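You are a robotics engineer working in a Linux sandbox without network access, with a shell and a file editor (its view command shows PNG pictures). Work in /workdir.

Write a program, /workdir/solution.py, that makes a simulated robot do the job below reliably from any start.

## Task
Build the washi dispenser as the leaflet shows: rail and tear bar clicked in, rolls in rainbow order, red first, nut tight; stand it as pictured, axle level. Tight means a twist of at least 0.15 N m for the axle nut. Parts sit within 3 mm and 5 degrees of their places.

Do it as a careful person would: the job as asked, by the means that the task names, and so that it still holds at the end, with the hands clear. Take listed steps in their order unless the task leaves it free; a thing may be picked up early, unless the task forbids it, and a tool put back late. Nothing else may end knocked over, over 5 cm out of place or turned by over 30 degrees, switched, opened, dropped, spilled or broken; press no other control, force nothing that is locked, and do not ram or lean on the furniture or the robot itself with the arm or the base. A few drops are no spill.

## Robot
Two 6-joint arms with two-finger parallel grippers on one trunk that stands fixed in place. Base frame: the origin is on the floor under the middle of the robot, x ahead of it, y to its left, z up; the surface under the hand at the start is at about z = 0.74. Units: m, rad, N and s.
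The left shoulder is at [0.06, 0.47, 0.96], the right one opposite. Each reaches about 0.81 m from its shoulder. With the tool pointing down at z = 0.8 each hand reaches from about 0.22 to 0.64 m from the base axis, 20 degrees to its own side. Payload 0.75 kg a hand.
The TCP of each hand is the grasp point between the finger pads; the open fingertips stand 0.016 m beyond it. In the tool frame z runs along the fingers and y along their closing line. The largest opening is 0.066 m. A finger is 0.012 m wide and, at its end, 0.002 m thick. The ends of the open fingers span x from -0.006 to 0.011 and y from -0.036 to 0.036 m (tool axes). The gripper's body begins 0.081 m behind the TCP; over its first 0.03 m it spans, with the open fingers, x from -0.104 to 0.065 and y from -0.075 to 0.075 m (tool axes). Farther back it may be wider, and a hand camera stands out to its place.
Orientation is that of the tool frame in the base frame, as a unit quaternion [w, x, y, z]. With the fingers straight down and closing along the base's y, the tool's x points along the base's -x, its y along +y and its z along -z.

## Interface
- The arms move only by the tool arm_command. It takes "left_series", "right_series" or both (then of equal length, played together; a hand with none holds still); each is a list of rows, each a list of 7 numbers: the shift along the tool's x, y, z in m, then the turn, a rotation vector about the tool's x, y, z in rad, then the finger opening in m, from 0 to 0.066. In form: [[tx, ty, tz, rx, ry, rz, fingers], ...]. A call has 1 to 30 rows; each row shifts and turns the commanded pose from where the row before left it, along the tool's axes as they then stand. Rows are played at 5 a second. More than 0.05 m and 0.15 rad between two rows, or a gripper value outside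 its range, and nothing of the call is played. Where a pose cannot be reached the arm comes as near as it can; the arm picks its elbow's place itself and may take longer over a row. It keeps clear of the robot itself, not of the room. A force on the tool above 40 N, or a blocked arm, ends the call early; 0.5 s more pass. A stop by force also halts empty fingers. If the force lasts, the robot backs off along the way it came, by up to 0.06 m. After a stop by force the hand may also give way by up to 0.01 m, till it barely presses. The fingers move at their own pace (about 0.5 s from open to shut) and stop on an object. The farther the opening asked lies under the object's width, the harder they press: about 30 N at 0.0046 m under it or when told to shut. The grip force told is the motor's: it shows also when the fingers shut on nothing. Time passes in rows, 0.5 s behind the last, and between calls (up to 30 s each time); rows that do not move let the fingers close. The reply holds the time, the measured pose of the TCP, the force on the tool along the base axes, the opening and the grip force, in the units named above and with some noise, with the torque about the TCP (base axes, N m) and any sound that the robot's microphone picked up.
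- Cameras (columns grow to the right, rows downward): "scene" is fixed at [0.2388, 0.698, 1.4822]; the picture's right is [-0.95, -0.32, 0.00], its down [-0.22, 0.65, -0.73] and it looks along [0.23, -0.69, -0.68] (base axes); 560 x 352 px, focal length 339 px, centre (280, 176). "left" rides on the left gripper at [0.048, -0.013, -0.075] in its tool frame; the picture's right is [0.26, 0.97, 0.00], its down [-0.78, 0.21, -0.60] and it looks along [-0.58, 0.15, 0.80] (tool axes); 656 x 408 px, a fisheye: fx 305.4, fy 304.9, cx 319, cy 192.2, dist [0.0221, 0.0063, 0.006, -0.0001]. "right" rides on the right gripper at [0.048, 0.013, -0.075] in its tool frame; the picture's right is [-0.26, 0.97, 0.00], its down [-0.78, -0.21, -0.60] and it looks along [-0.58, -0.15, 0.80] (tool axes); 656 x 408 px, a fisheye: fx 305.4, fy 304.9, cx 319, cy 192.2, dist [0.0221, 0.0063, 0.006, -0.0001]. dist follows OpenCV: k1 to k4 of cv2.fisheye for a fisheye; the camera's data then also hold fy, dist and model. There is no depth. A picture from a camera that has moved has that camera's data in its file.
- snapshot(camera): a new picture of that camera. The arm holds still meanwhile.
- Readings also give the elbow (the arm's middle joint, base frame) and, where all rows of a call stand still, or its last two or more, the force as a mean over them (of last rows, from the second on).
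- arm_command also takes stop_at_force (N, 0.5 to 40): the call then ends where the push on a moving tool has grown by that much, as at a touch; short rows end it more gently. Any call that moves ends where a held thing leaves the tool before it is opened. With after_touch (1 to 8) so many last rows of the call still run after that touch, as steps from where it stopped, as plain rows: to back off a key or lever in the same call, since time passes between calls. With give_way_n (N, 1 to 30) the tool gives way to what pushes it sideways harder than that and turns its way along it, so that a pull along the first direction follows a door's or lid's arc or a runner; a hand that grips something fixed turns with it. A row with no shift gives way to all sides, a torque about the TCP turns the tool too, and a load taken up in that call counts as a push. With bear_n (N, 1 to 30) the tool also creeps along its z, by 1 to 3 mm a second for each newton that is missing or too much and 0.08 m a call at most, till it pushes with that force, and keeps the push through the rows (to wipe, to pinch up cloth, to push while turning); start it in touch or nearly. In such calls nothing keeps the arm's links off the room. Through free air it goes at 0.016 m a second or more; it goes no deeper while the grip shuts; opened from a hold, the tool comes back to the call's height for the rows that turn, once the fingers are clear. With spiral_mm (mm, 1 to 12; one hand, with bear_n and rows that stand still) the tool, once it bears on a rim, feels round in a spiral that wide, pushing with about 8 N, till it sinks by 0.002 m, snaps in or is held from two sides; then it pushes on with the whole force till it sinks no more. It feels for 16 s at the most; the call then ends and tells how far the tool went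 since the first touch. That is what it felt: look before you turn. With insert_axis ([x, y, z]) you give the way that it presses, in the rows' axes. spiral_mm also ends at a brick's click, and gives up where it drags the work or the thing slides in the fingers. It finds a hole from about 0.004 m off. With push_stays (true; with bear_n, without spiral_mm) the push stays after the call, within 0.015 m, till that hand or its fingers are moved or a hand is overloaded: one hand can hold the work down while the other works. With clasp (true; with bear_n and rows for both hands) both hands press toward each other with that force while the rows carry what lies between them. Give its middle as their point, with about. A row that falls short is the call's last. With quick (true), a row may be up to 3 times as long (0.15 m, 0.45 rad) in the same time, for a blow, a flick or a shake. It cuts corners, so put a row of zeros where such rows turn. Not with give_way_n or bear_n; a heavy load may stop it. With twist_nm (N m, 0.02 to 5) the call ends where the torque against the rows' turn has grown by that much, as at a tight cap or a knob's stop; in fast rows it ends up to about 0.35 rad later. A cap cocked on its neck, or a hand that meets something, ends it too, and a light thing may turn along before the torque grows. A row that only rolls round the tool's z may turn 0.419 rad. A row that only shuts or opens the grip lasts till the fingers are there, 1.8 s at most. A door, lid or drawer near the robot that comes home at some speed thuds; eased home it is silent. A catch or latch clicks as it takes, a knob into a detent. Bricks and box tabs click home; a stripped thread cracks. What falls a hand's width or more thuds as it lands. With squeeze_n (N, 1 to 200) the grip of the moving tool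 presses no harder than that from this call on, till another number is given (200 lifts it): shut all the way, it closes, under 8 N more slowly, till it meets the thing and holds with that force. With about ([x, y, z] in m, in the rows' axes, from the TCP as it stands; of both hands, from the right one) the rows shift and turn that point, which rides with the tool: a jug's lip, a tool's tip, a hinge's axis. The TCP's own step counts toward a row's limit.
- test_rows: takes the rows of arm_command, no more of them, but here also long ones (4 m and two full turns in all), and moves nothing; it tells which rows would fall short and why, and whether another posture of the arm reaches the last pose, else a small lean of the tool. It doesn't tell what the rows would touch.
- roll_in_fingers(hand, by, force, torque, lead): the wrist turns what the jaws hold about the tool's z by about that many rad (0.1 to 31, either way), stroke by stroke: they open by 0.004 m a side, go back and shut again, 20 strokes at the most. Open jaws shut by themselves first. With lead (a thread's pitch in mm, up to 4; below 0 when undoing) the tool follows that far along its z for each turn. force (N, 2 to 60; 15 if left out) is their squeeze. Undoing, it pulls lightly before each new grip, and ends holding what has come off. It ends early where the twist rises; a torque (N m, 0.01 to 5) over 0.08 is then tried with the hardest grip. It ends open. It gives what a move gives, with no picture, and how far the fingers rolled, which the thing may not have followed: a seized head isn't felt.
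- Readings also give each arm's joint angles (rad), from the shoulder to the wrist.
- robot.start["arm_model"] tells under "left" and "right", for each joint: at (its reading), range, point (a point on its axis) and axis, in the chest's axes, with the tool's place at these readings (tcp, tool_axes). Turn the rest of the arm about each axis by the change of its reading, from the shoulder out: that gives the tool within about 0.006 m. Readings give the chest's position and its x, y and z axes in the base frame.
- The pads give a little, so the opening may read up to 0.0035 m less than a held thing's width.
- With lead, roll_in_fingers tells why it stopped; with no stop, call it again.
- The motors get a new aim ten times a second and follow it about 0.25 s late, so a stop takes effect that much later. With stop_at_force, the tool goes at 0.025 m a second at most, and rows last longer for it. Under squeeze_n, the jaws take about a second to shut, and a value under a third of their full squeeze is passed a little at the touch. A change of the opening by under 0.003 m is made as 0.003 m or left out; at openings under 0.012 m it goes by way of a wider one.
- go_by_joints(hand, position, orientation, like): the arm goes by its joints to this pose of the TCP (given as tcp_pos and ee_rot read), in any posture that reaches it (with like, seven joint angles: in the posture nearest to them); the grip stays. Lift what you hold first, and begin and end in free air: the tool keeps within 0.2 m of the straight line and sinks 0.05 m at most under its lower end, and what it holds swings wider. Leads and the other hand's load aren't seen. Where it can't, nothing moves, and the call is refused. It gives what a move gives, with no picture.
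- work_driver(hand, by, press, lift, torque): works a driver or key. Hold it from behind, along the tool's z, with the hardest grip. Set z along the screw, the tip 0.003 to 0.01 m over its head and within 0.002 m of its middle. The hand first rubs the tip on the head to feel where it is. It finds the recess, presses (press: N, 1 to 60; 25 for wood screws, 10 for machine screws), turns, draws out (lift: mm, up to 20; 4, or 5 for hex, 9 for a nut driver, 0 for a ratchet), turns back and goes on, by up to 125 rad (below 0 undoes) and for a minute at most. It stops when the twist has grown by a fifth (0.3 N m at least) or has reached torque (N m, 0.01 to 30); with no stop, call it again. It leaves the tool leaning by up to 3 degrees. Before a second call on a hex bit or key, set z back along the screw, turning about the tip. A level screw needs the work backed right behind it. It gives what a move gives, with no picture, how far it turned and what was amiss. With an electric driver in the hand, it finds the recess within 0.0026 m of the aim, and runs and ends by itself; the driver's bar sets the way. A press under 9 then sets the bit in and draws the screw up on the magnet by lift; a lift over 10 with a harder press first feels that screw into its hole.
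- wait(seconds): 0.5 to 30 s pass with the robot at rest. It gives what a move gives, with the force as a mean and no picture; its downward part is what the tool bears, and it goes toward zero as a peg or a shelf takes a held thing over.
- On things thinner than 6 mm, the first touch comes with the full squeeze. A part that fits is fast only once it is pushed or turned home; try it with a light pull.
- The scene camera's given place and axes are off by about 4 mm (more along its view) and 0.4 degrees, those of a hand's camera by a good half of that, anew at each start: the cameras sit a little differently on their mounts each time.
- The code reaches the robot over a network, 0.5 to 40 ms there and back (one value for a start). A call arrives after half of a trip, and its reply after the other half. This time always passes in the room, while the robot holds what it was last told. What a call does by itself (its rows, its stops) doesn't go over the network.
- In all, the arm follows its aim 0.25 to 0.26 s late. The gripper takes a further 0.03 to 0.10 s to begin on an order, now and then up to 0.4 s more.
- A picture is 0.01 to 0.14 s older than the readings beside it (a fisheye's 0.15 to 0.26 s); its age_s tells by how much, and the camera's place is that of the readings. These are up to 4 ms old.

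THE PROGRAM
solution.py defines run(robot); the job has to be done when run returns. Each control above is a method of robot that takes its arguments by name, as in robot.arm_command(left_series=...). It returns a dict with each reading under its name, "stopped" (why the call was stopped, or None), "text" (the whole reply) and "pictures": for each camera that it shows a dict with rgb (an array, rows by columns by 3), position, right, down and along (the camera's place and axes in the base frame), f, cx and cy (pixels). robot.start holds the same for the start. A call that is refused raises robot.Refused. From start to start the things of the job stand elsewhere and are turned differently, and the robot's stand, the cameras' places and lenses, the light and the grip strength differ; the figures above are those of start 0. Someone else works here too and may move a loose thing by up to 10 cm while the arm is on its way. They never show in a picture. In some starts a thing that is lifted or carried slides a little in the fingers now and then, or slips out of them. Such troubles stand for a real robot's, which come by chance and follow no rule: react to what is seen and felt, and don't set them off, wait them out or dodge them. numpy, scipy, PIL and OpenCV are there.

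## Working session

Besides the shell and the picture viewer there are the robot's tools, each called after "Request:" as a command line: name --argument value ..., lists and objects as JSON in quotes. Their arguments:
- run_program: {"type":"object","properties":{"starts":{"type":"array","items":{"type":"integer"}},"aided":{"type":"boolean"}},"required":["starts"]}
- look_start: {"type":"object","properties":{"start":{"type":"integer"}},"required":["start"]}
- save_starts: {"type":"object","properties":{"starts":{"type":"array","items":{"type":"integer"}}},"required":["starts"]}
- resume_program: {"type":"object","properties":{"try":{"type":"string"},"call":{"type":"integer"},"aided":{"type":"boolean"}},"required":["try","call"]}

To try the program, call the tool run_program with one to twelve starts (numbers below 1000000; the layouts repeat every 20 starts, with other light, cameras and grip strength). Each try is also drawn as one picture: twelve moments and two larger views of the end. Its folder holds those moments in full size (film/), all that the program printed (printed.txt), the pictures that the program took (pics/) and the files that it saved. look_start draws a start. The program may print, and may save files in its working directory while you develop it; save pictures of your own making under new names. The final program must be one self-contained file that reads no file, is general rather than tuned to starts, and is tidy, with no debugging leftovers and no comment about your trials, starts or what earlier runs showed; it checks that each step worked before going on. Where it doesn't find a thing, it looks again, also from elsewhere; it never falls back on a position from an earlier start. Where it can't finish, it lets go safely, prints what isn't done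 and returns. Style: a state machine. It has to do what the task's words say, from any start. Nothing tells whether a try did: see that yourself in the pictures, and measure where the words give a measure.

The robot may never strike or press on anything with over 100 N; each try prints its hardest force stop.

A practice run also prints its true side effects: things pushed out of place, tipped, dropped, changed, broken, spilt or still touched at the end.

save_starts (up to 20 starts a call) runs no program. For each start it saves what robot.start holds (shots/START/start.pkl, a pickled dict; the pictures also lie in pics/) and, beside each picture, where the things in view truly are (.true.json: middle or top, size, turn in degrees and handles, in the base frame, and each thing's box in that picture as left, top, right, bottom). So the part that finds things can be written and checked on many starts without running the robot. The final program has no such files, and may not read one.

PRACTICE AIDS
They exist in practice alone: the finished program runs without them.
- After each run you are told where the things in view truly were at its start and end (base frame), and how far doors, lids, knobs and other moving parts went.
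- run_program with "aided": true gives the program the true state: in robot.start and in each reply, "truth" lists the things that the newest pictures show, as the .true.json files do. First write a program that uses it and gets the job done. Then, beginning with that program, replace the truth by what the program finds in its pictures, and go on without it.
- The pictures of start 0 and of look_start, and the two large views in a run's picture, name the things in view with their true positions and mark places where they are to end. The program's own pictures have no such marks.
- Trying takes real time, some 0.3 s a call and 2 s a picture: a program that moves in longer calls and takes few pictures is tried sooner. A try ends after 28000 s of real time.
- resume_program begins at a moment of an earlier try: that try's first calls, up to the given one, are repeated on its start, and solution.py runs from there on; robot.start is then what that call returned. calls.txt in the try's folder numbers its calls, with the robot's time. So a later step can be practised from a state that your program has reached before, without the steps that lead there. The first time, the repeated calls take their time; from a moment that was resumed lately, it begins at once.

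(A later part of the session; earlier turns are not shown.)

```bash
cd /workdir && ls && cat build.py && cat src/00_head.py src/10_models.py
```

```text
build.py
dev
pics
runs
shots
solution.py
src
start0
view
import glob,sys
s=''.join(open(f).read() for f in sorted(glob.glob('/workdir/src/*.py'))).rstrip()+'\n'
open('/workdir/dev/sol.py','w').write(s)
for f in sys.argv[1:]: s+='\n\n'+open(f).read()
open('/workdir/solution.py','w').write(s)
"""Builds the washi tape dispenser with two soft arms and their hand cameras.

Models of the parts are fitted to the edges in each picture. One Kalman filter
turns these fits into the places of the parts, the offsets of the joints and
the seats of the cameras. A state machine goes through the leaflet's steps and
checks each of them before it goes on.
"""
import cv2
import numpy as np
from scipy.optimize import lsq_linear
from scipy.spatial import ConvexHull
from scipy.spatial.transform import Rotation

MM = 0.001
DEG = np.pi / 180
X, Y, Z = np.eye(3)
TABLE = 0.74
MAT = TABLE + 6 * MM
OPEN = 0.066
SIDES = ("left", "right")


# --------------------------------------------------------------------- poses

def pose(shift=(0, 0, 0), turn=(0, 0, 0)):
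    """A 4 x 4 pose from a position and a rotation vector."""
    result = np.eye(4)
    result[:3, :3] = cv2.Rodrigues(np.array(turn, float))[0]
    result[:3, 3] = shift
    return result


def turned(turn, about=(0, 0, 0)):
    """A rotation about a point."""
    return pose(about, turn) @ pose(-np.asarray(about, float))


def inverse(frame):
    result = np.eye(4)
    result[:3, :3] = frame[:3, :3].T
    result[:3, 3] = -frame[:3, :3].T @ frame[:3, 3]
    return result


def carry(frame, points):
    return np.asarray(points) @ frame[:3, :3].T + frame[:3, 3]


def turn_of(frame):
    return Rotation.from_matrix(frame[:3, :3]).as_rotvec()


def yaw_of(frame):
    return np.arctan2(frame[1, 0], frame[0, 0])


def lean_of(frame):
    return np.arccos(np.clip(frame[2, 2], -1, 1))


def wrap(angle):
    return (angle + np.pi) % (2 * np.pi) - np.pi


def length(vectors):
    return np.linalg.norm(vectors, axis=-1)


def unit(vectors):
    return vectors / (length(vectors)[..., None] + 1e-12)


def heading(angle):
    return np.array([np.cos(angle), np.sin(angle), 0.0])


def adjoint(frame):
    """Takes a small motion (shift, turn) from a frame's axes to its parent's."""
    result = np.zeros((6, 6))
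    result[:3, :3] = result[3:, 3:] = frame[:3, :3]
    result[:3, 3:] = np.cross(frame[:3, 3], frame[:3, :3].T).T
    return result


def spread(shift, turn, about=np.eye(4)):
    """The covariance of a pose that is this unsure (mm, degrees) in the frame `about`."""
    sigma = np.r_[np.broadcast_to(shift, 3) * MM, np.broadcast_to(turn, 3) * DEG]
    return adjoint(about) @ np.diag(sigma ** 2) @ adjoint(about).T


# ---------------------------------------------------------------- kinematics

class Chain:
    """The six joints of an arm, which turn about z, y, y, z, y, z."""

    AXES = (Z, Y, Y, Z, Y, Z)
    UPPER_ARM, FOREARM, HAND = np.array([0.0595, 0, 0.3]), 0.3, 0.2
    LINKS = (0 * Z, UPPER_ARM, FOREARM * Z, 0 * Z, 0 * Z, HAND * Z)
    LOW = np.array([-3.05, -1.81, 0.30, -3.05, -1.83, -3.05])
    HIGH = np.array([3.05, 1.22, 3.10, 3.05, 2.19, 3.05])

    def __init__(self, shoulder):
        self.shoulder = np.array(shoulder)

    def forward(self, joints):
        """The tool's pose, and the motion that each joint gives it."""
        frame, screws = pose(self.shoulder), []
        for angle, axis, link in zip(joints, self.AXES, self.LINKS):
            along = frame[:3, :3] @ axis
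            screws.append(np.r_[np.cross(frame[:3, 3], along), along])
            frame = frame @ pose(turn=angle * axis) @ pose(link)
        return frame, np.array(screws).T

    def solve(self, tool):
        """The joints for a pose, elbow up; the arm is straight where it is too far."""
        wrist = tool[:3, 3] - self.HAND * tool[:3, 2] - self.shoulder
        upper = length(self.UPPER_ARM)
        crank = np.arctan2(self.UPPER_ARM[0], self.UPPER_ARM[2])
        cosine = (wrist @ wrist - upper ** 2 - self.FOREARM ** 2) / (2 * upper * self.FOREARM)
        bend = np.arccos(np.clip(cosine, -1, 1))
        swing = np.arctan2(wrist[1], wrist[0])
        lift = (np.arctan2(length(wrist[:2]), wrist[2]) - crank
                - np.arctan2(self.FOREARM * np.sin(bend), upper + self.FOREARM * np.cos(bend)))
        rest = inverse(pose(turn=swing * Z) @ pose(turn=(lift + bend + crank) * Y)) @ tool
        return np.array([swing, lift, bend + crank, np.arctan2(rest[1, 2], rest[0, 2]),
                         lean_of(rest), np.arctan2(rest[2, 1], -rest[2, 0])])

    def margin(self, joints):
        """How far the joints are from their ends and from a straight wrist."""
        return min(np.min(joints - self.LOW), np.min(self.HIGH - joints), joints[4] - 0.15)


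# -------------------------------------------------------------------- models

# How the colour changes from just outside an edge to just inside it.
WHITE = (0.0, 0.0, 1.0)
HOLE = (-0.33, -0.33, -0.33)
TRAY_INSIDE = (-1.0, 0.0, 0.3)
BLACK = (-0.5, -0.5, 0.0)
WARM = (0.0, 0.0, 0.0)              # wood or brass, before anything less warm

TAPES = {"red": (0.9, -0.55, -0.35), "orange": (0.8, -0.1, -0.7), "yellow": (0.5, 0.4, -0.9),
         "green": (-0.7, 1.0, -0.3), "blue": (-0.8, 0.0, 0.8), "purple": (0.2, -1.0, 0.8)}
RAINBOW = tuple(TAPES)

# The dispenser's frame: z along the axle, from the outer face of its plate.
PLATE = np.array([(-62, -31), (30, -31), (30, 11), (14, 25), (-30, 25), (-62, 17)]) * MM
PLATE_THICK = 9 * MM
RAIL_AT = np.array([-37.95, -19.45, 0]) * MM
BAR_AT = np.array([-51.95, 3, 0]) * MM
SOCKET_FLOOR, AXLE_TOP, STUD_TOP = 2 * MM, 101 * MM, 121 * MM
ROD_LENGTH, ROLL_WIDTH, NUT_HEIGHT = 108 * MM, 15 * MM, 11 * MM
TRAY_SIZE = np.array([260, 280]) * MM

# The middle between the finger tips, in the tool's frame.
TIPS = np.array([4.2, -0.7, 16]) * MM


def circle(radius, centre=(0, 0, 0), corners=48):
    angles = np.arange(corners) * 2 * np.pi / corners
    return radius * MM * np.c_[np.cos(angles), np.sin(angles)] + np.asarray(centre)[:2]


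def box(width, depth, centre=(0, 0, 0)):
    signs = np.array([(-1, -1), (1, -1), (1, 1), (-1, 1)])
    return signs * [width * MM / 2, depth * MM / 2] + np.asarray(centre)[:2]


def edge_rows(points, along, outward, colour):
    """Edge samples, a row each: point, direction, way out of the thing, colour step."""
    return np.hstack([np.broadcast_to(part, np.shape(points)) for part in (points, along, outward, colour)])


class Mark:
    """A convex outline drawn on a face that looks along z."""

    planes = None

    def __init__(self, outline, height, colour, step=2.5):
        self.top, self.colour, self.step = height, colour, step * MM
        self.corners = np.c_[outline, np.zeros(len(outline))]
        sides = np.roll(self.corners, -1, axis=0) - self.corners
        self.along = unit(sides)
        self.outward = np.cross(self.along, Z)
        if len(outline) > 8:
            count = int(np.clip(length(sides).sum() / self.step, 12, len(outline)))
            samples = [(i * len(outline) // count, 0.5) for i in range(count)]
        else:
            samples = []
            for i, size in enumerate(length(sides)):
                inset = min(3 * MM / size, 0.35)
                shares = np.linspace(inset, 1 - inset, max(2, int(size / self.step)))
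                samples += [(i, share) for share in shares]
        self.side, share = map(np.array, zip(*samples))
        self.points = self.corners[self.side] + share[:, None] * sides[self.side]

    def ring(self, height):
        return edge_rows(self.points + height * Z, self.along[self.side], self.outward[self.side], self.colour)

    def edges(self, eye):
        rows = self.ring(self.top)
        return rows[unit(eye - rows[:, :3])[:, 2] > 0.2]


class Slab(Mark):
    """A prism that hides what is behind it and shows the outline of its top."""

    def __init__(self, outline, bottom, top, colour, step=2.5):
        super().__init__(outline, top, colour, step)
        self.bottom = bottom
        walls = np.c_[self.outward, -np.sum(self.outward * self.corners, axis=1) - 1.5 * MM]
        self.planes = np.vstack([walls[::max(1, len(walls) // 12)], [0, 0, 1, -top], [0, 0, -1, bottom]])


class Post(Slab):
    """A prism that shows its silhouette; `ends` are the heights at which that closes."""

    def __init__(self, outline, bottom, top, colour, ends=(None, None), step=1.5):
        super().__init__(outline, bottom, top, colour, step)
        self.ends = ends

    def edges(self, eye):
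        rows = [np.zeros((0, 12))]
        if self.colour is None:
            return rows[0]
        facing = np.sum((eye - self.corners) * self.outward, axis=1) > 0
        heights = np.arange(self.bottom + 3 * MM, self.top - 2 * MM, 3 * MM)
        for i in np.flatnonzero(facing != np.roll(facing, 1)):
            rows.append(edge_rows(self.corners[i] + heights[:, None] * Z, Z,
                                  self.outward[i] + self.outward[i - 1], self.colour))
        for height, end_seen in zip(self.ends, (eye[2] < self.bottom, eye[2] > self.top)):
            if height is not None:
                rows.append(self.ring(height)[facing[self.side] != end_seen])
        return np.vstack(rows)


class Lid(Mark):
    """The outline of a top, but only where no side face lies behind it in the picture."""

    def edges(self, eye):
        rows = super().edges(eye)
        return rows[np.sum(unit(eye - rows[:, :3]) * rows[:, 6:9], axis=1) < 0.03]


class Hull:
    """A convex lump that only hides things."""

    def __init__(self, points, margin=1.5):
        self.planes = ConvexHull(points).equations - [0, 0, 0, margin * MM]

    def edges(self, eye):
        return np.zeros((0, 12))


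class Finger(Hull):
    """A finger on the tool's +y or -y side, with the edges that its own camera sees."""

    def __init__(self, sign, opening):
        self.sign = sign
        tip = [(-0.72, 0, 16), (9.2, 0, 16), (9.18, 1.92, 16), (-0.72, 1.92, 16)]
        root = [(-21.37, 5.83, -40), (20.5, 5.83, -40), (20.31, 26.38, -40), (-21, 26, -40)]
        self.corners = self.place(tip + root, sign, opening)
        super().__init__(self.corners)

    @staticmethod
    def place(points, sign, opening):
        return (np.array(points) * MM + opening / 2 * Y) * [1, sign, 1] + TIPS[1] * Y

    def edges(self, eye):
        lines = [(0, 4, np.linspace(0.08, 0.92, 14), -X - self.sign * Y), (0, 1, np.linspace(0.25, 0.75, 5), Z)]
        if eye[1] * self.sign > 0:
            lines.append((2, 6, np.linspace(0.05, 0.7, 14), X + self.sign * Y))
        rows = []
        for first, last, shares, outward in lines:
            line = self.corners[last] - self.corners[first]
            rows.append(edge_rows(self.corners[first] + shares[:, None] * line, unit(line), outward, BLACK))
        return np.vstack(rows)


def gripper_model(opening):
    knuckle = [(x, y, z) for y in (6, 30) for x, z in ((-22, -38), (21, -38), (31, -50), (-32, -80), (29, -80))]
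    return ([Finger(sign, opening) for sign in (-1, 1)]
            + [Hull(Finger.place(knuckle, sign, opening)) for sign in (-1, 1)])


def plate_model(play):
    return [Slab(PLATE, 0, PLATE_THICK, WHITE, step=3),
            Mark(circle(6 + play, RAIL_AT), PLATE_THICK, HOLE, step=2),
            Mark(box(4 + 2 * play, 16 + 2 * play, BAR_AT), PLATE_THICK, HOLE, step=2)]


def roll_model(colour):
    return [Post(circle(22), 0, ROLL_WIDTH, None), Lid(circle(22), ROLL_WIDTH, colour),
            Mark(circle(16.5), ROLL_WIDTH, 0.1 - np.array(colour))]


TRAY_RIM = Mark(box(*(TRAY_SIZE / MM - 10)), 11 * MM, TRAY_INSIDE, step=7)
MODELS = {
    "tape tray": [TRAY_RIM],
    "parts tray": [TRAY_RIM, Post(box(36, 36, (-0.05, 0.07)), 6 * MM, 31 * MM, None),
                   Post(box(30, 36, (0.05, 0.07)), 6 * MM, 31 * MM, None)],
    "axle": plate_model(0.25) + [Post(circle(14), PLATE_THICK, AXLE_TOP, WARM, (PLATE_THICK, 99.5 * MM), 3),
                                 Post(circle(3), AXLE_TOP, STUD_TOP, None)],
    "foot rail": [Post(circle(6), 0, ROD_LENGTH, WARM, (0.5 * MM, ROD_LENGTH - 0.5 * MM))],
    "tear bar": [Post(box(4, 16), 0, ROD_LENGTH, WARM, (0, ROD_LENGTH))],
    "end plate": plate_model(0.5) + [Mark(circle(3.5), PLATE_THICK, HOLE, step=1.5)],
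    "nut": [Post(circle(11.7), 0, NUT_HEIGHT, WARM, (0, NUT_HEIGHT), 2), Mark(circle(3), NUT_HEIGHT, HOLE, step=1)],
    **{name: roll_model(colour) for name, colour in TAPES.items()},
}
```

```bash
cd /workdir && cat src/20_vision.py
```

```text
# -------------------------------------------------------------------- vision

class Picture:
    """A picture of a hand's fisheye camera."""

    def __init__(self, side, data):
        self.side = side
        self.image = cv2.GaussianBlur(np.asarray(data["rgb"], np.float32), (0, 0), 0.7)
        self.focal = np.array([data["f"], data["fy"]])
        self.centre = np.array([data["cx"], data["cy"]])
        self.lens = np.r_[np.asarray(data["dist"])[::-1], 1.0]
        self.size = np.array(self.image.shape[1::-1])

    def project(self, points):
        """The pixels of points that are given in the camera's frame."""
        radius = length(points[..., :2]) + 1e-12
        angle = np.arctan2(radius, points[..., 2])
        scale = angle * np.polyval(self.lens, angle ** 2) / radius
        return points[..., :2] * scale[..., None] * self.focal + self.centre

    def shows(self, pixels):
        return (np.all((pixels > 4) & (pixels < self.size - 5), axis=-1)
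                & (length((pixels - self.centre) / self.focal) < 1.02))

    def colours(self, pixels):
        return cv2.remap(self.image, pixels.astype(np.float32), None, cv2.INTER_LINEAR,
                         borderMode=cv2.BORDER_REPLICATE)

    def steps(self, pixels, normals, colours, reach):
        """The three best colour steps across each edge sample: offset, height and brighter side."""
        offsets = np.arange(-reach - 3, reach + 3.1, 0.5)
        line = pixels[:, None] + offsets[:, None] * normals[:, None]
        sideways = (normals[:, ::-1] * [1, -1])[:, None]
        profile = sum(self.colours(line + k * sideways) for k in (-1, 0, 1)) / 3
        change = profile[:, 3:-7] - profile[:, 7:-3]
        height = np.einsum("ijk,ik->ij", change, colours)
        warmer = warmth(profile[:, :-10]) - warmth(profile[:, 10:])
        warm = ~colours.any(axis=1)
        height[warm] = 0.7 * length(change[warm])
        before, here, after = height[:, :-2], height[:, 1:-1], height[:, 2:]
        peaks = here * ((here >= before) & (here > after) & (here > 4))
        peaks[warm] *= np.clip(warmer[warm, 1:-1] / 0.1 - 0.3, 0, 1)
        best = np.arange(len(pixels))[:, None], np.argsort(-peaks, axis=1)[:, :3]
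        bend = np.minimum(before[best] - 2 * here[best] + after[best], -1e-6)
        place = offsets[6:-6][best[1]] + np.clip(0.25 * (before[best] - after[best]) / bend, -0.5, 0.5)
        return place, peaks[best], np.tanh(change[:, 1:-1].mean(axis=2)[best] / 20)


def warmth(colours):
    return np.log((colours[..., 0] + 15) / (colours[..., 2] + 15))


def hidden(points, planes):
    """Which points have a convex solid between them and the origin."""
    at_point = points @ planes[:, :3].T + planes[:, 3]
    at_eye = planes[:, 3]
    crossing = at_point / (at_point - at_eye + 1e-12)
    enter = np.max(np.where(at_point > 0, crossing, 0.004), axis=1)
    leave = np.min(np.where(at_eye > 0, crossing, 1.0), axis=1)
    return (enter < leave) & ~np.any((at_point > 0) & (at_eye > 0), axis=1)


class Fit:
    """Fits a model to the edges of a picture, starting from an unsure pose in the camera's frame.

    Afterwards `change` and `covariance` tell the pose, `count` how many edge samples were in
    view and `support` what share of them was found.
    """

    BLOOM = 0.25    # px by which bright things may look larger than they are

    def __init__(self, picture, model, start, covariance, solids, reach):
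        self.picture, self.model, self.start, self.solids = picture, model, start, solids
        self.prior = covariance + 1e-12 * np.eye(6)
        self.change, self.covariance, self.support = np.zeros(6), self.prior, 0.0
        self.sample()
        if self.count < 10:
            return
        unsure = np.sqrt(np.max(np.sum(self.slopes @ self.prior * self.slopes, axis=1)))
        reach = int(np.clip(3 * unsure + 1, 3, reach))
        while reach > 3 and self.count >= 10:
            self.guess(reach)
            reach //= 3
        for width in (1.5, 1.0, 0.6):
            self.sample()
            if self.count >= 10:
                self.refine(width)
        if self.count < 10:
            self.support = 0.0

    @property
    def surprise(self):
        return np.sqrt(self.change @ np.linalg.solve(self.prior, self.change))

    def sample(self):
        """Projects the edges in view and works out how the pose moves them."""
        frame = self.start @ pose(self.change[:3], self.change[3:])
        eye = inverse(frame)[:3, 3]
        parts = [part.edges(eye) for part in self.model]
        owner = np.repeat(np.arange(len(parts)), [len(rows) for rows in parts])
        rows = np.vstack(parts)
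        points = carry(frame, rows[:, :3])
        seen = self.picture.shows(self.picture.project(points))
        for planes in self.solids:
            seen[seen] = ~hidden(points[seen], planes)
        for i, part in enumerate(self.model):
            if part.planes is not None:
                seen[seen] = ~hidden(points[seen], part.planes @ inverse(frame)) | (owner[seen] == i)
        rows, points = rows[seen], points[seen]
        self.count, self.colours = len(rows), rows[:, 9:]
        self.pixels = self.picture.project(points)
        lens = np.stack([self.picture.project(points + 1e-5 * axis) - self.pixels
                         for axis in frame[:3, :3].T], axis=2) / 1e-5
        normals = unit(np.einsum("ijk,ik->ij", lens, rows[:, 3:6]))[:, ::-1] * [1, -1]
        slopes = np.einsum("ij,ijk->ik", normals, lens)
        sign = np.sign(np.sum(slopes * rows[:, 6:9], axis=1))[:, None]
        self.normals = normals * sign
        self.slopes = np.c_[slopes, np.cross(rows[:, :3], slopes)] * sign

    def guess(self, reach, trials=300):
        """Tries random sets of matches that agree with each other, and keeps the best pose."""
        place, height, _ = self.picture.steps(self.pixels, self.normals, self.colours, reach)
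        place = place + (self.slopes @ self.change)[:, None]
        worth = height / (height + 15)
        if not worth.any():
            return
        chance, every = np.random.default_rng(0), np.arange(trials)
        change, covariance = np.zeros((trials, 6)), np.tile(self.prior, (trials, 1, 1))
        for _ in range(14):
            i = chance.choice(self.count, trials, p=worth[:, 0].astype(float) / worth[:, 0].sum(dtype=float))
            gain = np.einsum("tij,tj->ti", covariance, self.slopes[i])
            variance = np.sum(gain * self.slopes[i], axis=1) + 0.4
            miss = place[i] - np.sum(self.slopes[i] * change, axis=1)[:, None]
            odds = worth[i] * (miss ** 2 < 9 * variance[:, None]) * chance.uniform(0.3, 1, (trials, 3))
            weight = odds.any(axis=1) / variance
            change += gain * (weight * miss[every, odds.argmax(axis=1)])[:, None]
            covariance -= np.einsum("ti,tj,t->tij", gain, gain, weight)
        change[0] = self.change
        miss = place - (change @ self.slopes.T)[:, :, None]
        score = np.max(worth / (1 + miss ** 2), axis=2).sum(axis=1)
        score -= 0.2 * np.sum(change * np.linalg.solve(self.prior, change.T).T, axis=1)
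        self.change = change[score.argmax()]
        self.sample()

    def refine(self, width):
        """Robust least squares on the nearest colour steps."""
        place, height, brighter = self.picture.steps(self.pixels, self.normals, self.colours, 3)
        best = np.arange(self.count), np.argmax(np.sqrt(height) / (1 + (place / 2 / width) ** 2), axis=1)
        place, height = place[best] + self.slopes @ self.change, height[best]
        slopes = np.c_[self.slopes, brighter[best]]
        prior = np.zeros((7, 7))
        prior[:6, :6], prior[6, 6] = np.linalg.inv(self.prior), self.BLOOM ** -2
        trust = height ** 2 / (0.5 * height ** 2 + 40)
        state = np.r_[self.change, 0]
        for _ in range(4):
            weight = trust / (1 + ((place - slopes @ state) / width) ** 2 / 2) ** 2
            covariance = np.linalg.inv(prior + slopes.T @ (slopes * weight[:, None]))
            state = covariance @ slopes.T @ (weight * place)
        self.found = (np.abs(place - slopes @ state) < 1.0) & (height > 4)
        self.change, self.covariance, self.support = state[:6], covariance[:6, :6], self.found.mean()


class World:
    """A Kalman filter over the arms' errors and the poses of the things.

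    The state of an arm: joint offsets, sag, the seat of its camera, and the play of its hand,
    which is new after each move. A thing stands in the room or rides on a hand or another thing.
    """

    OFFSET, SAG, SEAT, PLAY = (np.arange(6) + 6 * i for i in range(4))
    ARM_SIGMA = np.r_[np.array([1, 0.7, 0.8, 3, 3, 3]) * DEG, 0, 0.015, 0.015, 0.03, 0.03, 0,
                      [2.5 * MM] * 3, [0.25 * DEG] * 3, [0.5 * MM] * 3, [0.15 * DEG] * 3]

    def __init__(self, start):
        self.slots = {name: np.arange(24) + 24 * i for i, name in enumerate(SIDES)}
        self.slots.update({name: np.arange(6) + 48 + 6 * i for i, name in enumerate(MODELS)})
        self.state = np.zeros(48 + 6 * len(MODELS))
        self.covariance = np.diag(np.r_[self.ARM_SIGMA, self.ARM_SIGMA, np.zeros(6 * len(MODELS))] ** 2)
        self.parents, self.anchors = {}, {}
        self.chains, self.mounts, self.joints, self.openings = {}, {}, {}, {}
        for side in SIDES:
            self.chains[side] = Chain(np.add(start["chest position"], start["arm_model"][side]["point"][1]))
            camera, mount = start["pictures"][side], np.eye(4)
            mount[:3] = np.transpose([camera[key] for key in ("right", "down", "along", "position")])
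            mount = inverse(self.tool_reading(start, side)) @ mount
            self.mounts[side] = pose(mount[:3, 3], turn_of(mount))
            self.joints[side] = np.zeros(6)
        self.read(start)

    @staticmethod
    def tool_reading(reply, side):
        quaternion = np.roll(reply[side + "_ee_rot"], -1)
        return pose(reply[side + "_tcp_pos"], Rotation.from_quat(quaternion).as_rotvec())

    def read(self, reply):
        """Takes in the motors' readings."""
        for side in SIDES:
            joints = self.chains[side].solve(self.tool_reading(reply, side))
            kept = np.exp(-0.3 - length(joints - self.joints[side]) / 0.5)
            play = self.slots[side][self.PLAY]
            self.state[play] *= kept
            self.covariance[play] *= kept
            self.covariance[:, play] *= kept
            self.covariance[play, play] += (1 - kept ** 2) * self.ARM_SIGMA[self.PLAY] ** 2
            self.joints[side], self.openings[side] = joints, reply[side + "_gripper_width"]

    def hand(self, side, joints):
        """The true pose of a tool at these readings, its joints' motions, and the levers of its weight."""
        own, chain = self.state[self.slots[side]], self.chains[side]
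        tool, screws = chain.forward(joints)
        levers = -(screws[:3].T + np.cross(screws[3:].T, carry(tool, -0.11 * Z)))[:, 2]
        tool, screws = chain.forward(joints + own[self.OFFSET] + own[self.SAG] * levers)
        return tool @ pose(*own[self.PLAY].reshape(2, 3)), screws, levers

    def joints_for(self, side, tool):
        """The readings at which a tool truly has this pose."""
        chain = self.chains[side]
        joints = chain.solve(tool)
        for _ in range(3):
            joints = joints + wrap(chain.solve(tool) - chain.solve(self.hand(side, joints)[0]))
        return joints

    def trace(self, name):
        """The pose of a hand or a thing, and how it moves with the filter's state."""
        slopes = np.zeros((6, len(self.state)))
        if name is None:
            return np.eye(4), slopes
        slots = self.slots[name]
        if name in SIDES:
            frame, screws, levers = self.hand(name, self.joints[name])
            slopes[:, slots[self.OFFSET]], slopes[:, slots[self.SAG]] = screws, screws * levers
            slopes[:, slots[self.PLAY]] = adjoint(frame)
            return frame, slopes
        return self.trace_on(self.parents[name], self.anchors[name], slots)

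    def trace_on(self, parent, anchor, slots):
        frame, slopes = self.trace(parent)
        frame = frame @ anchor @ pose(*self.state[slots].reshape(2, 3))
        slopes[:, slots] = adjoint(frame)
        return frame, slopes

    def camera(self, side):
        return self.trace_on(side, self.mounts[side], self.slots[side][self.SEAT])

    def where(self, name, within=None):
        return inverse(self.trace(within)[0]) @ self.trace(name)[0]

    def doubt(self, name, within=None):
        """The standard deviations of a thing's pose, along and about its own axes."""
        frame, slopes = self.trace(name)
        slopes = adjoint(inverse(frame)) @ (slopes - self.trace(within)[1])
        return np.sqrt(np.diag(slopes @ self.covariance @ slopes.T))

    def put(self, name, frame, covariance, parent=None):
        """Starts a thing anew at a pose in its parent's frame."""
        slots = self.slots[name]
        self.parents[name], self.anchors[name] = parent, frame
        self.state[slots] = self.covariance[slots] = self.covariance[:, slots] = 0
        self.loosen(name, covariance)

    def loosen(self, name, covariance):
        self.covariance[np.ix_(self.slots[name], self.slots[name])] += covariance

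    def forget(self, name):
        self.anchors.pop(name, None)

    def knows(self, name):
        return name in self.anchors

    def solids(self, side, models, thing):
        """All else that can hide a thing from a camera, as planes in its frame."""
        into_camera, result = inverse(self.camera(side)[0]), []
        for name in (*SIDES, *self.anchors):
            back = inverse(into_camera @ self.where(name))
            result += [part.planes @ back for part in models[name] if part.planes is not None and name != thing]
        return result

    def models(self):
        return {**MODELS, **{side: gripper_model(self.openings[side]) for side in SIDES}}

    def fit(self, picture, name, reach=12):
        """Fits a thing to a picture without believing the result yet."""
        (camera, camera_slopes), (frame, slopes) = self.camera(picture.side), self.trace(name)
        slopes, models = adjoint(inverse(frame)) @ (slopes - camera_slopes), self.models()
        fit = Fit(picture, models[name], inverse(camera) @ frame, slopes @ self.covariance @ slopes.T,
                  self.solids(picture.side, models, name), reach)
        return fit, slopes

    def see(self, picture, name, reach=12, support=0.6, count=20):
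        """Learns from a picture where a thing is. False if it does not show where it is expected."""
        fit, slopes = self.fit(picture, name, reach)
        if fit.count < count or fit.support < support or fit.surprise > 6:
            return False
        self.learn(slopes, fit.prior, fit.change, fit.covariance)
        return True

    def touch(self, name, other, height):
        """Learns that the foot of a thing is at this height in another's frame."""
        (frame, slopes), (base, base_slopes) = self.trace(name), self.trace(other)
        slopes = (adjoint(pose(-frame[:3, 3])) @ (slopes - base_slopes))[2:3]
        prior, noise = slopes @ self.covariance @ slopes.T, (0.15 * MM) ** 2
        gain = prior / (prior + noise)
        self.learn(slopes, prior, gain[0] * (height - (inverse(base) @ frame)[2, 3]), gain * noise)

    def learn(self, slopes, prior, change, posterior):
        """Passes on to the whole state what was learnt about some function of it."""
        gain = np.linalg.solve(prior, slopes @ self.covariance).T
        self.state += gain @ change
        self.covariance -= gain @ (prior - posterior) @ gain.T
        self.covariance = (self.covariance + self.covariance.T) / 2
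        for thing in self.anchors:
            self.anchors[thing] = self.anchors[thing] @ pose(*self.state[self.slots[thing]].reshape(2, 3))
            self.state[self.slots[thing]] = 0
```

```bash
cd /workdir && cat src/30_arm.py && cat dev/e2.py
```

```text
# -------------------------------------------------------------------- motion

class Setback(Exception):
    """A step did not go as planned."""


def grip_pose(tips, yaw, tilt=0.0):
    """The tool with its finger tips at a point; they point down, and by `tilt` toward `yaw`."""
    return pose(tips, yaw * Z) @ pose(turn=(np.pi - tilt) * Y) @ pose(-TIPS)


def raised(frame, height):
    return pose(height * MM * Z) @ frame


def spiral(frame, radius):
    """Poses that wind out round a pose to so many mm, and come back."""
    shares = [*np.linspace(0, 1, 22), 0.7, 0.4, 0, 0]
    return [pose(share * radius * MM * heading(0.9 * i)) @ frame for i, share in enumerate(shares)]


class Arm:
    """Moves one hand to true poses.

    `plan` holds the readings that the joints should have. The aim that is sent leads it by the
    joints' friction and by a bias that is learnt from where the hand comes to rest.
    """

    STIFFNESS = np.array([43, 265, 227, 10, 37, 10])
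    RUN_UP = np.array([4, 9, 6, 0, -12, 4]) * 1e-3

    def __init__(self, robot, world, side):
        self.robot, self.world, self.side, self.chain = robot, world, side, world.chains[side]
        self.plan = self.aim = self.joints
        self.bias, self.way = np.zeros(6), np.zeros(6)
        self.grip, self.reply = OPEN, robot.start

    @property
    def joints(self):
        return self.world.joints[self.side]

    @property
    def tool(self):
        return self.world.where(self.side)

    @property
    def tips(self):
        return carry(self.tool, TIPS)

    @property
    def planned(self):
        return self.world.hand(self.side, self.plan)[0]

    @property
    def opening(self):
        return self.world.openings[self.side]

    def bearing(self, point):
        return np.arctan2(*(point - self.chain.shoulder)[1::-1])

    def reaches(self, tool, margin=0.0):
        return self.chain.margin(self.world.joints_for(self.side, tool)) > margin

    def picture(self):
        return Picture(self.side, self.robot.snapshot(camera=self.side)["pictures"][self.side])

    def take(self, reply):
        self.reply = reply
        self.world.read(reply)

    def send(self, aims, **options):
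        """Plays joint aims, a row for each."""
        rows = []
        for aim in aims:
            step = inverse(self.chain.forward(self.aim)[0]) @ self.chain.forward(aim)[0]
            count = int(max(length(step[:3, 3]) / 0.045, length(turn_of(step)) / 0.14)) + 1
            frames = [self.chain.forward(joints)[0] for joints in np.linspace(self.aim, aim, count + 1)]
            for before, after in zip(frames, frames[1:]):
                step = inverse(before) @ after
                rows.append([*map(float, step[:3, 3]), *map(float, turn_of(step)), float(self.grip)])
            self.aim = aim
        for first in range(0, len(rows), 30):
            self.take(self.robot.arm_command(**{self.side + "_series": rows[first:first + 30]}, **options))
            if self.reply["stopped"] or "out of reach" in self.reply["text"]:
                self.plan = self.aim = self.joints
                raise Setback(f"the {self.side} hand was stopped: {self.reply['stopped'] or 'out of reach'}")

    def lead(self, joints):
        """The aim that takes the joints from the plan on to these readings."""
        self.way, self.plan = np.clip(self.way + (joints - self.plan) / 1e-3, -1, 1), joints
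        lever = length((self.chain.forward(joints)[0][:3, 3] - self.chain.shoulder)[:2])
        return joints + self.bias + self.way * [4, 26 * lever, 8, 1.5, 1.5, 5] * 1e-3

    def follow(self, path, learn=0.0, **options):
        self.send([self.lead(joints) for joints in (*path, path[-1])], **options)
        self.bias = self.bias + learn * (self.plan - self.joints)

    def line(self, start, goal, step):
        """The readings along a straight line between two poses, every so many mm."""
        turn, shift = turn_of(goal @ inverse(start)), goal[:3, 3] - start[:3, 3]
        count = int(max(length(shift), 0.3 * length(turn)) / MM / step) + 1
        return [self.world.joints_for(self.side, pose(share * shift) @ turned(share * turn, start[:3, 3]) @ start)
                for share in np.arange(1, count + 1) / count]

    def move(self, *goals, step=25):
        """Goes through poses on straight lines."""
        self.follow([joints for ends in zip((self.planned, *goals), goals) for joints in self.line(*ends, step)])

    def swing(self, goal):
        """Goes to a pose by the joints' shortest way, through free air."""
        joints = self.world.joints_for(self.side, goal)
        count = int(np.max(np.abs(joints - self.plan) * [16, 12, 10, 8, 8, 8])) + 2
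        shares = 0.5 - 0.5 * np.cos(np.linspace(0, np.pi, count + 1)[1:, None])
        self.follow(self.plan + shares * (joints - self.plan), learn=0.6)

    def hop(self, goal, learn=0.0):
        """Backs off a little and comes down on a pose, so that each joint always arrives the same way."""
        joints = self.world.joints_for(self.side, goal)
        self.follow([joints - share * self.RUN_UP for share in (1, 1, 0.6, 0.3, 0)], learn)

    def miss(self, goal, point=TIPS):
        return (carry(self.tool, point) - carry(goal, point)) / MM

    def settle(self, goal, point=TIPS, within=1.0):
        """Hops in free air until a point of the tool is within so many mm of its goal."""
        for tried in range(8):
            self.hop(goal, learn=0.5 if tried else 0.8)
            if length(self.miss(goal, point) * [1, 1, 0.7]) < within * (1 + 0.1 * tried):
                return
        raise Setback(f"the {self.side} hand does not get to its place")

    def slopes(self):
        """How the finger tips move with each joint."""
        return (adjoint(pose(-self.tips)) @ self.chain.forward(self.joints)[1])[:3]

    def pushing(self, goal, force):
        """The aim that keeps the tool over a pose, as high as it is, and pushes straight down."""
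        joints = self.world.joints_for(self.side, raised(goal, self.miss(goal)[2]))
        return joints, -force * self.slopes()[2] / self.STIFFNESS

    def press(self, goal, forces):
        """Pushes straight down with one force after the other, keeping over a pose. Yields after each."""
        drift = np.zeros(6)
        for force in forces:
            drift[:3] -= 0.5 * np.linalg.solve(self.slopes()[:, :3], self.miss(goal) * [MM, MM, 0])
            self.plan, push = self.pushing(goal, force)
            aim = self.lead(self.plan) + drift + push
            self.send([(self.aim + aim) / 2, aim, aim])
            yield force

    def rub(self, goals, force):
        """Slides over poses while pushing down."""
        self.plan = self.pushing(self.planned, 0)[0]
        self.send([self.lead(joints) + push for joints, push in (self.pushing(goal, force) for goal in goals)])

    def feel(self, goal, travel):
        """Sinks under a light push until the hand comes to rest, by so many mm at most."""
        start = last = self.tips[2]
        for _ in self.press(goal, [3.5] * 20):
            if last - self.tips[2] < 0.4 * MM:
                return
            last = self.tips[2]
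            if start - last > travel * MM:
                break
        raise Setback(f"the {self.side} hand touches nothing")

    def fingers(self, opening, squeeze=200):
        self.grip = opening
        self.send([self.aim] * 3, squeeze_n=squeeze)


def main(robot):
    S=Lab(robot,'018_start13/plate.pkl');W,L,R=S.W,S.L,S.R;n='nut'
    W.loosen('end plate',spread([.5,.5,1.5],[2,5,.1]));S.look(R,['end plate']);S.look(L,['axle','end plate']);log(rel(S,R,'end plate',0*Z))
    nut(S)
    def say(tag):
        S.look(L,['axle'],tag);log(tag,rel(S,R,n,0*Z),R.reply['right_wrist_torque'],R.opening,'j6 %.2f'%R.joints[5],S.r.tell(n),S.r.tell('axle'),S.r.tell('end plate'))
    for i in range(4):
        R.send([R.aim+np.eye(6)[5]*.6]);say('turn')
    S.save('turned')
    o=S.r.roll_in_fingers(hand='right',by=12,force=15,torque=.3,lead=1.0);R.take(o);say('roll')
```

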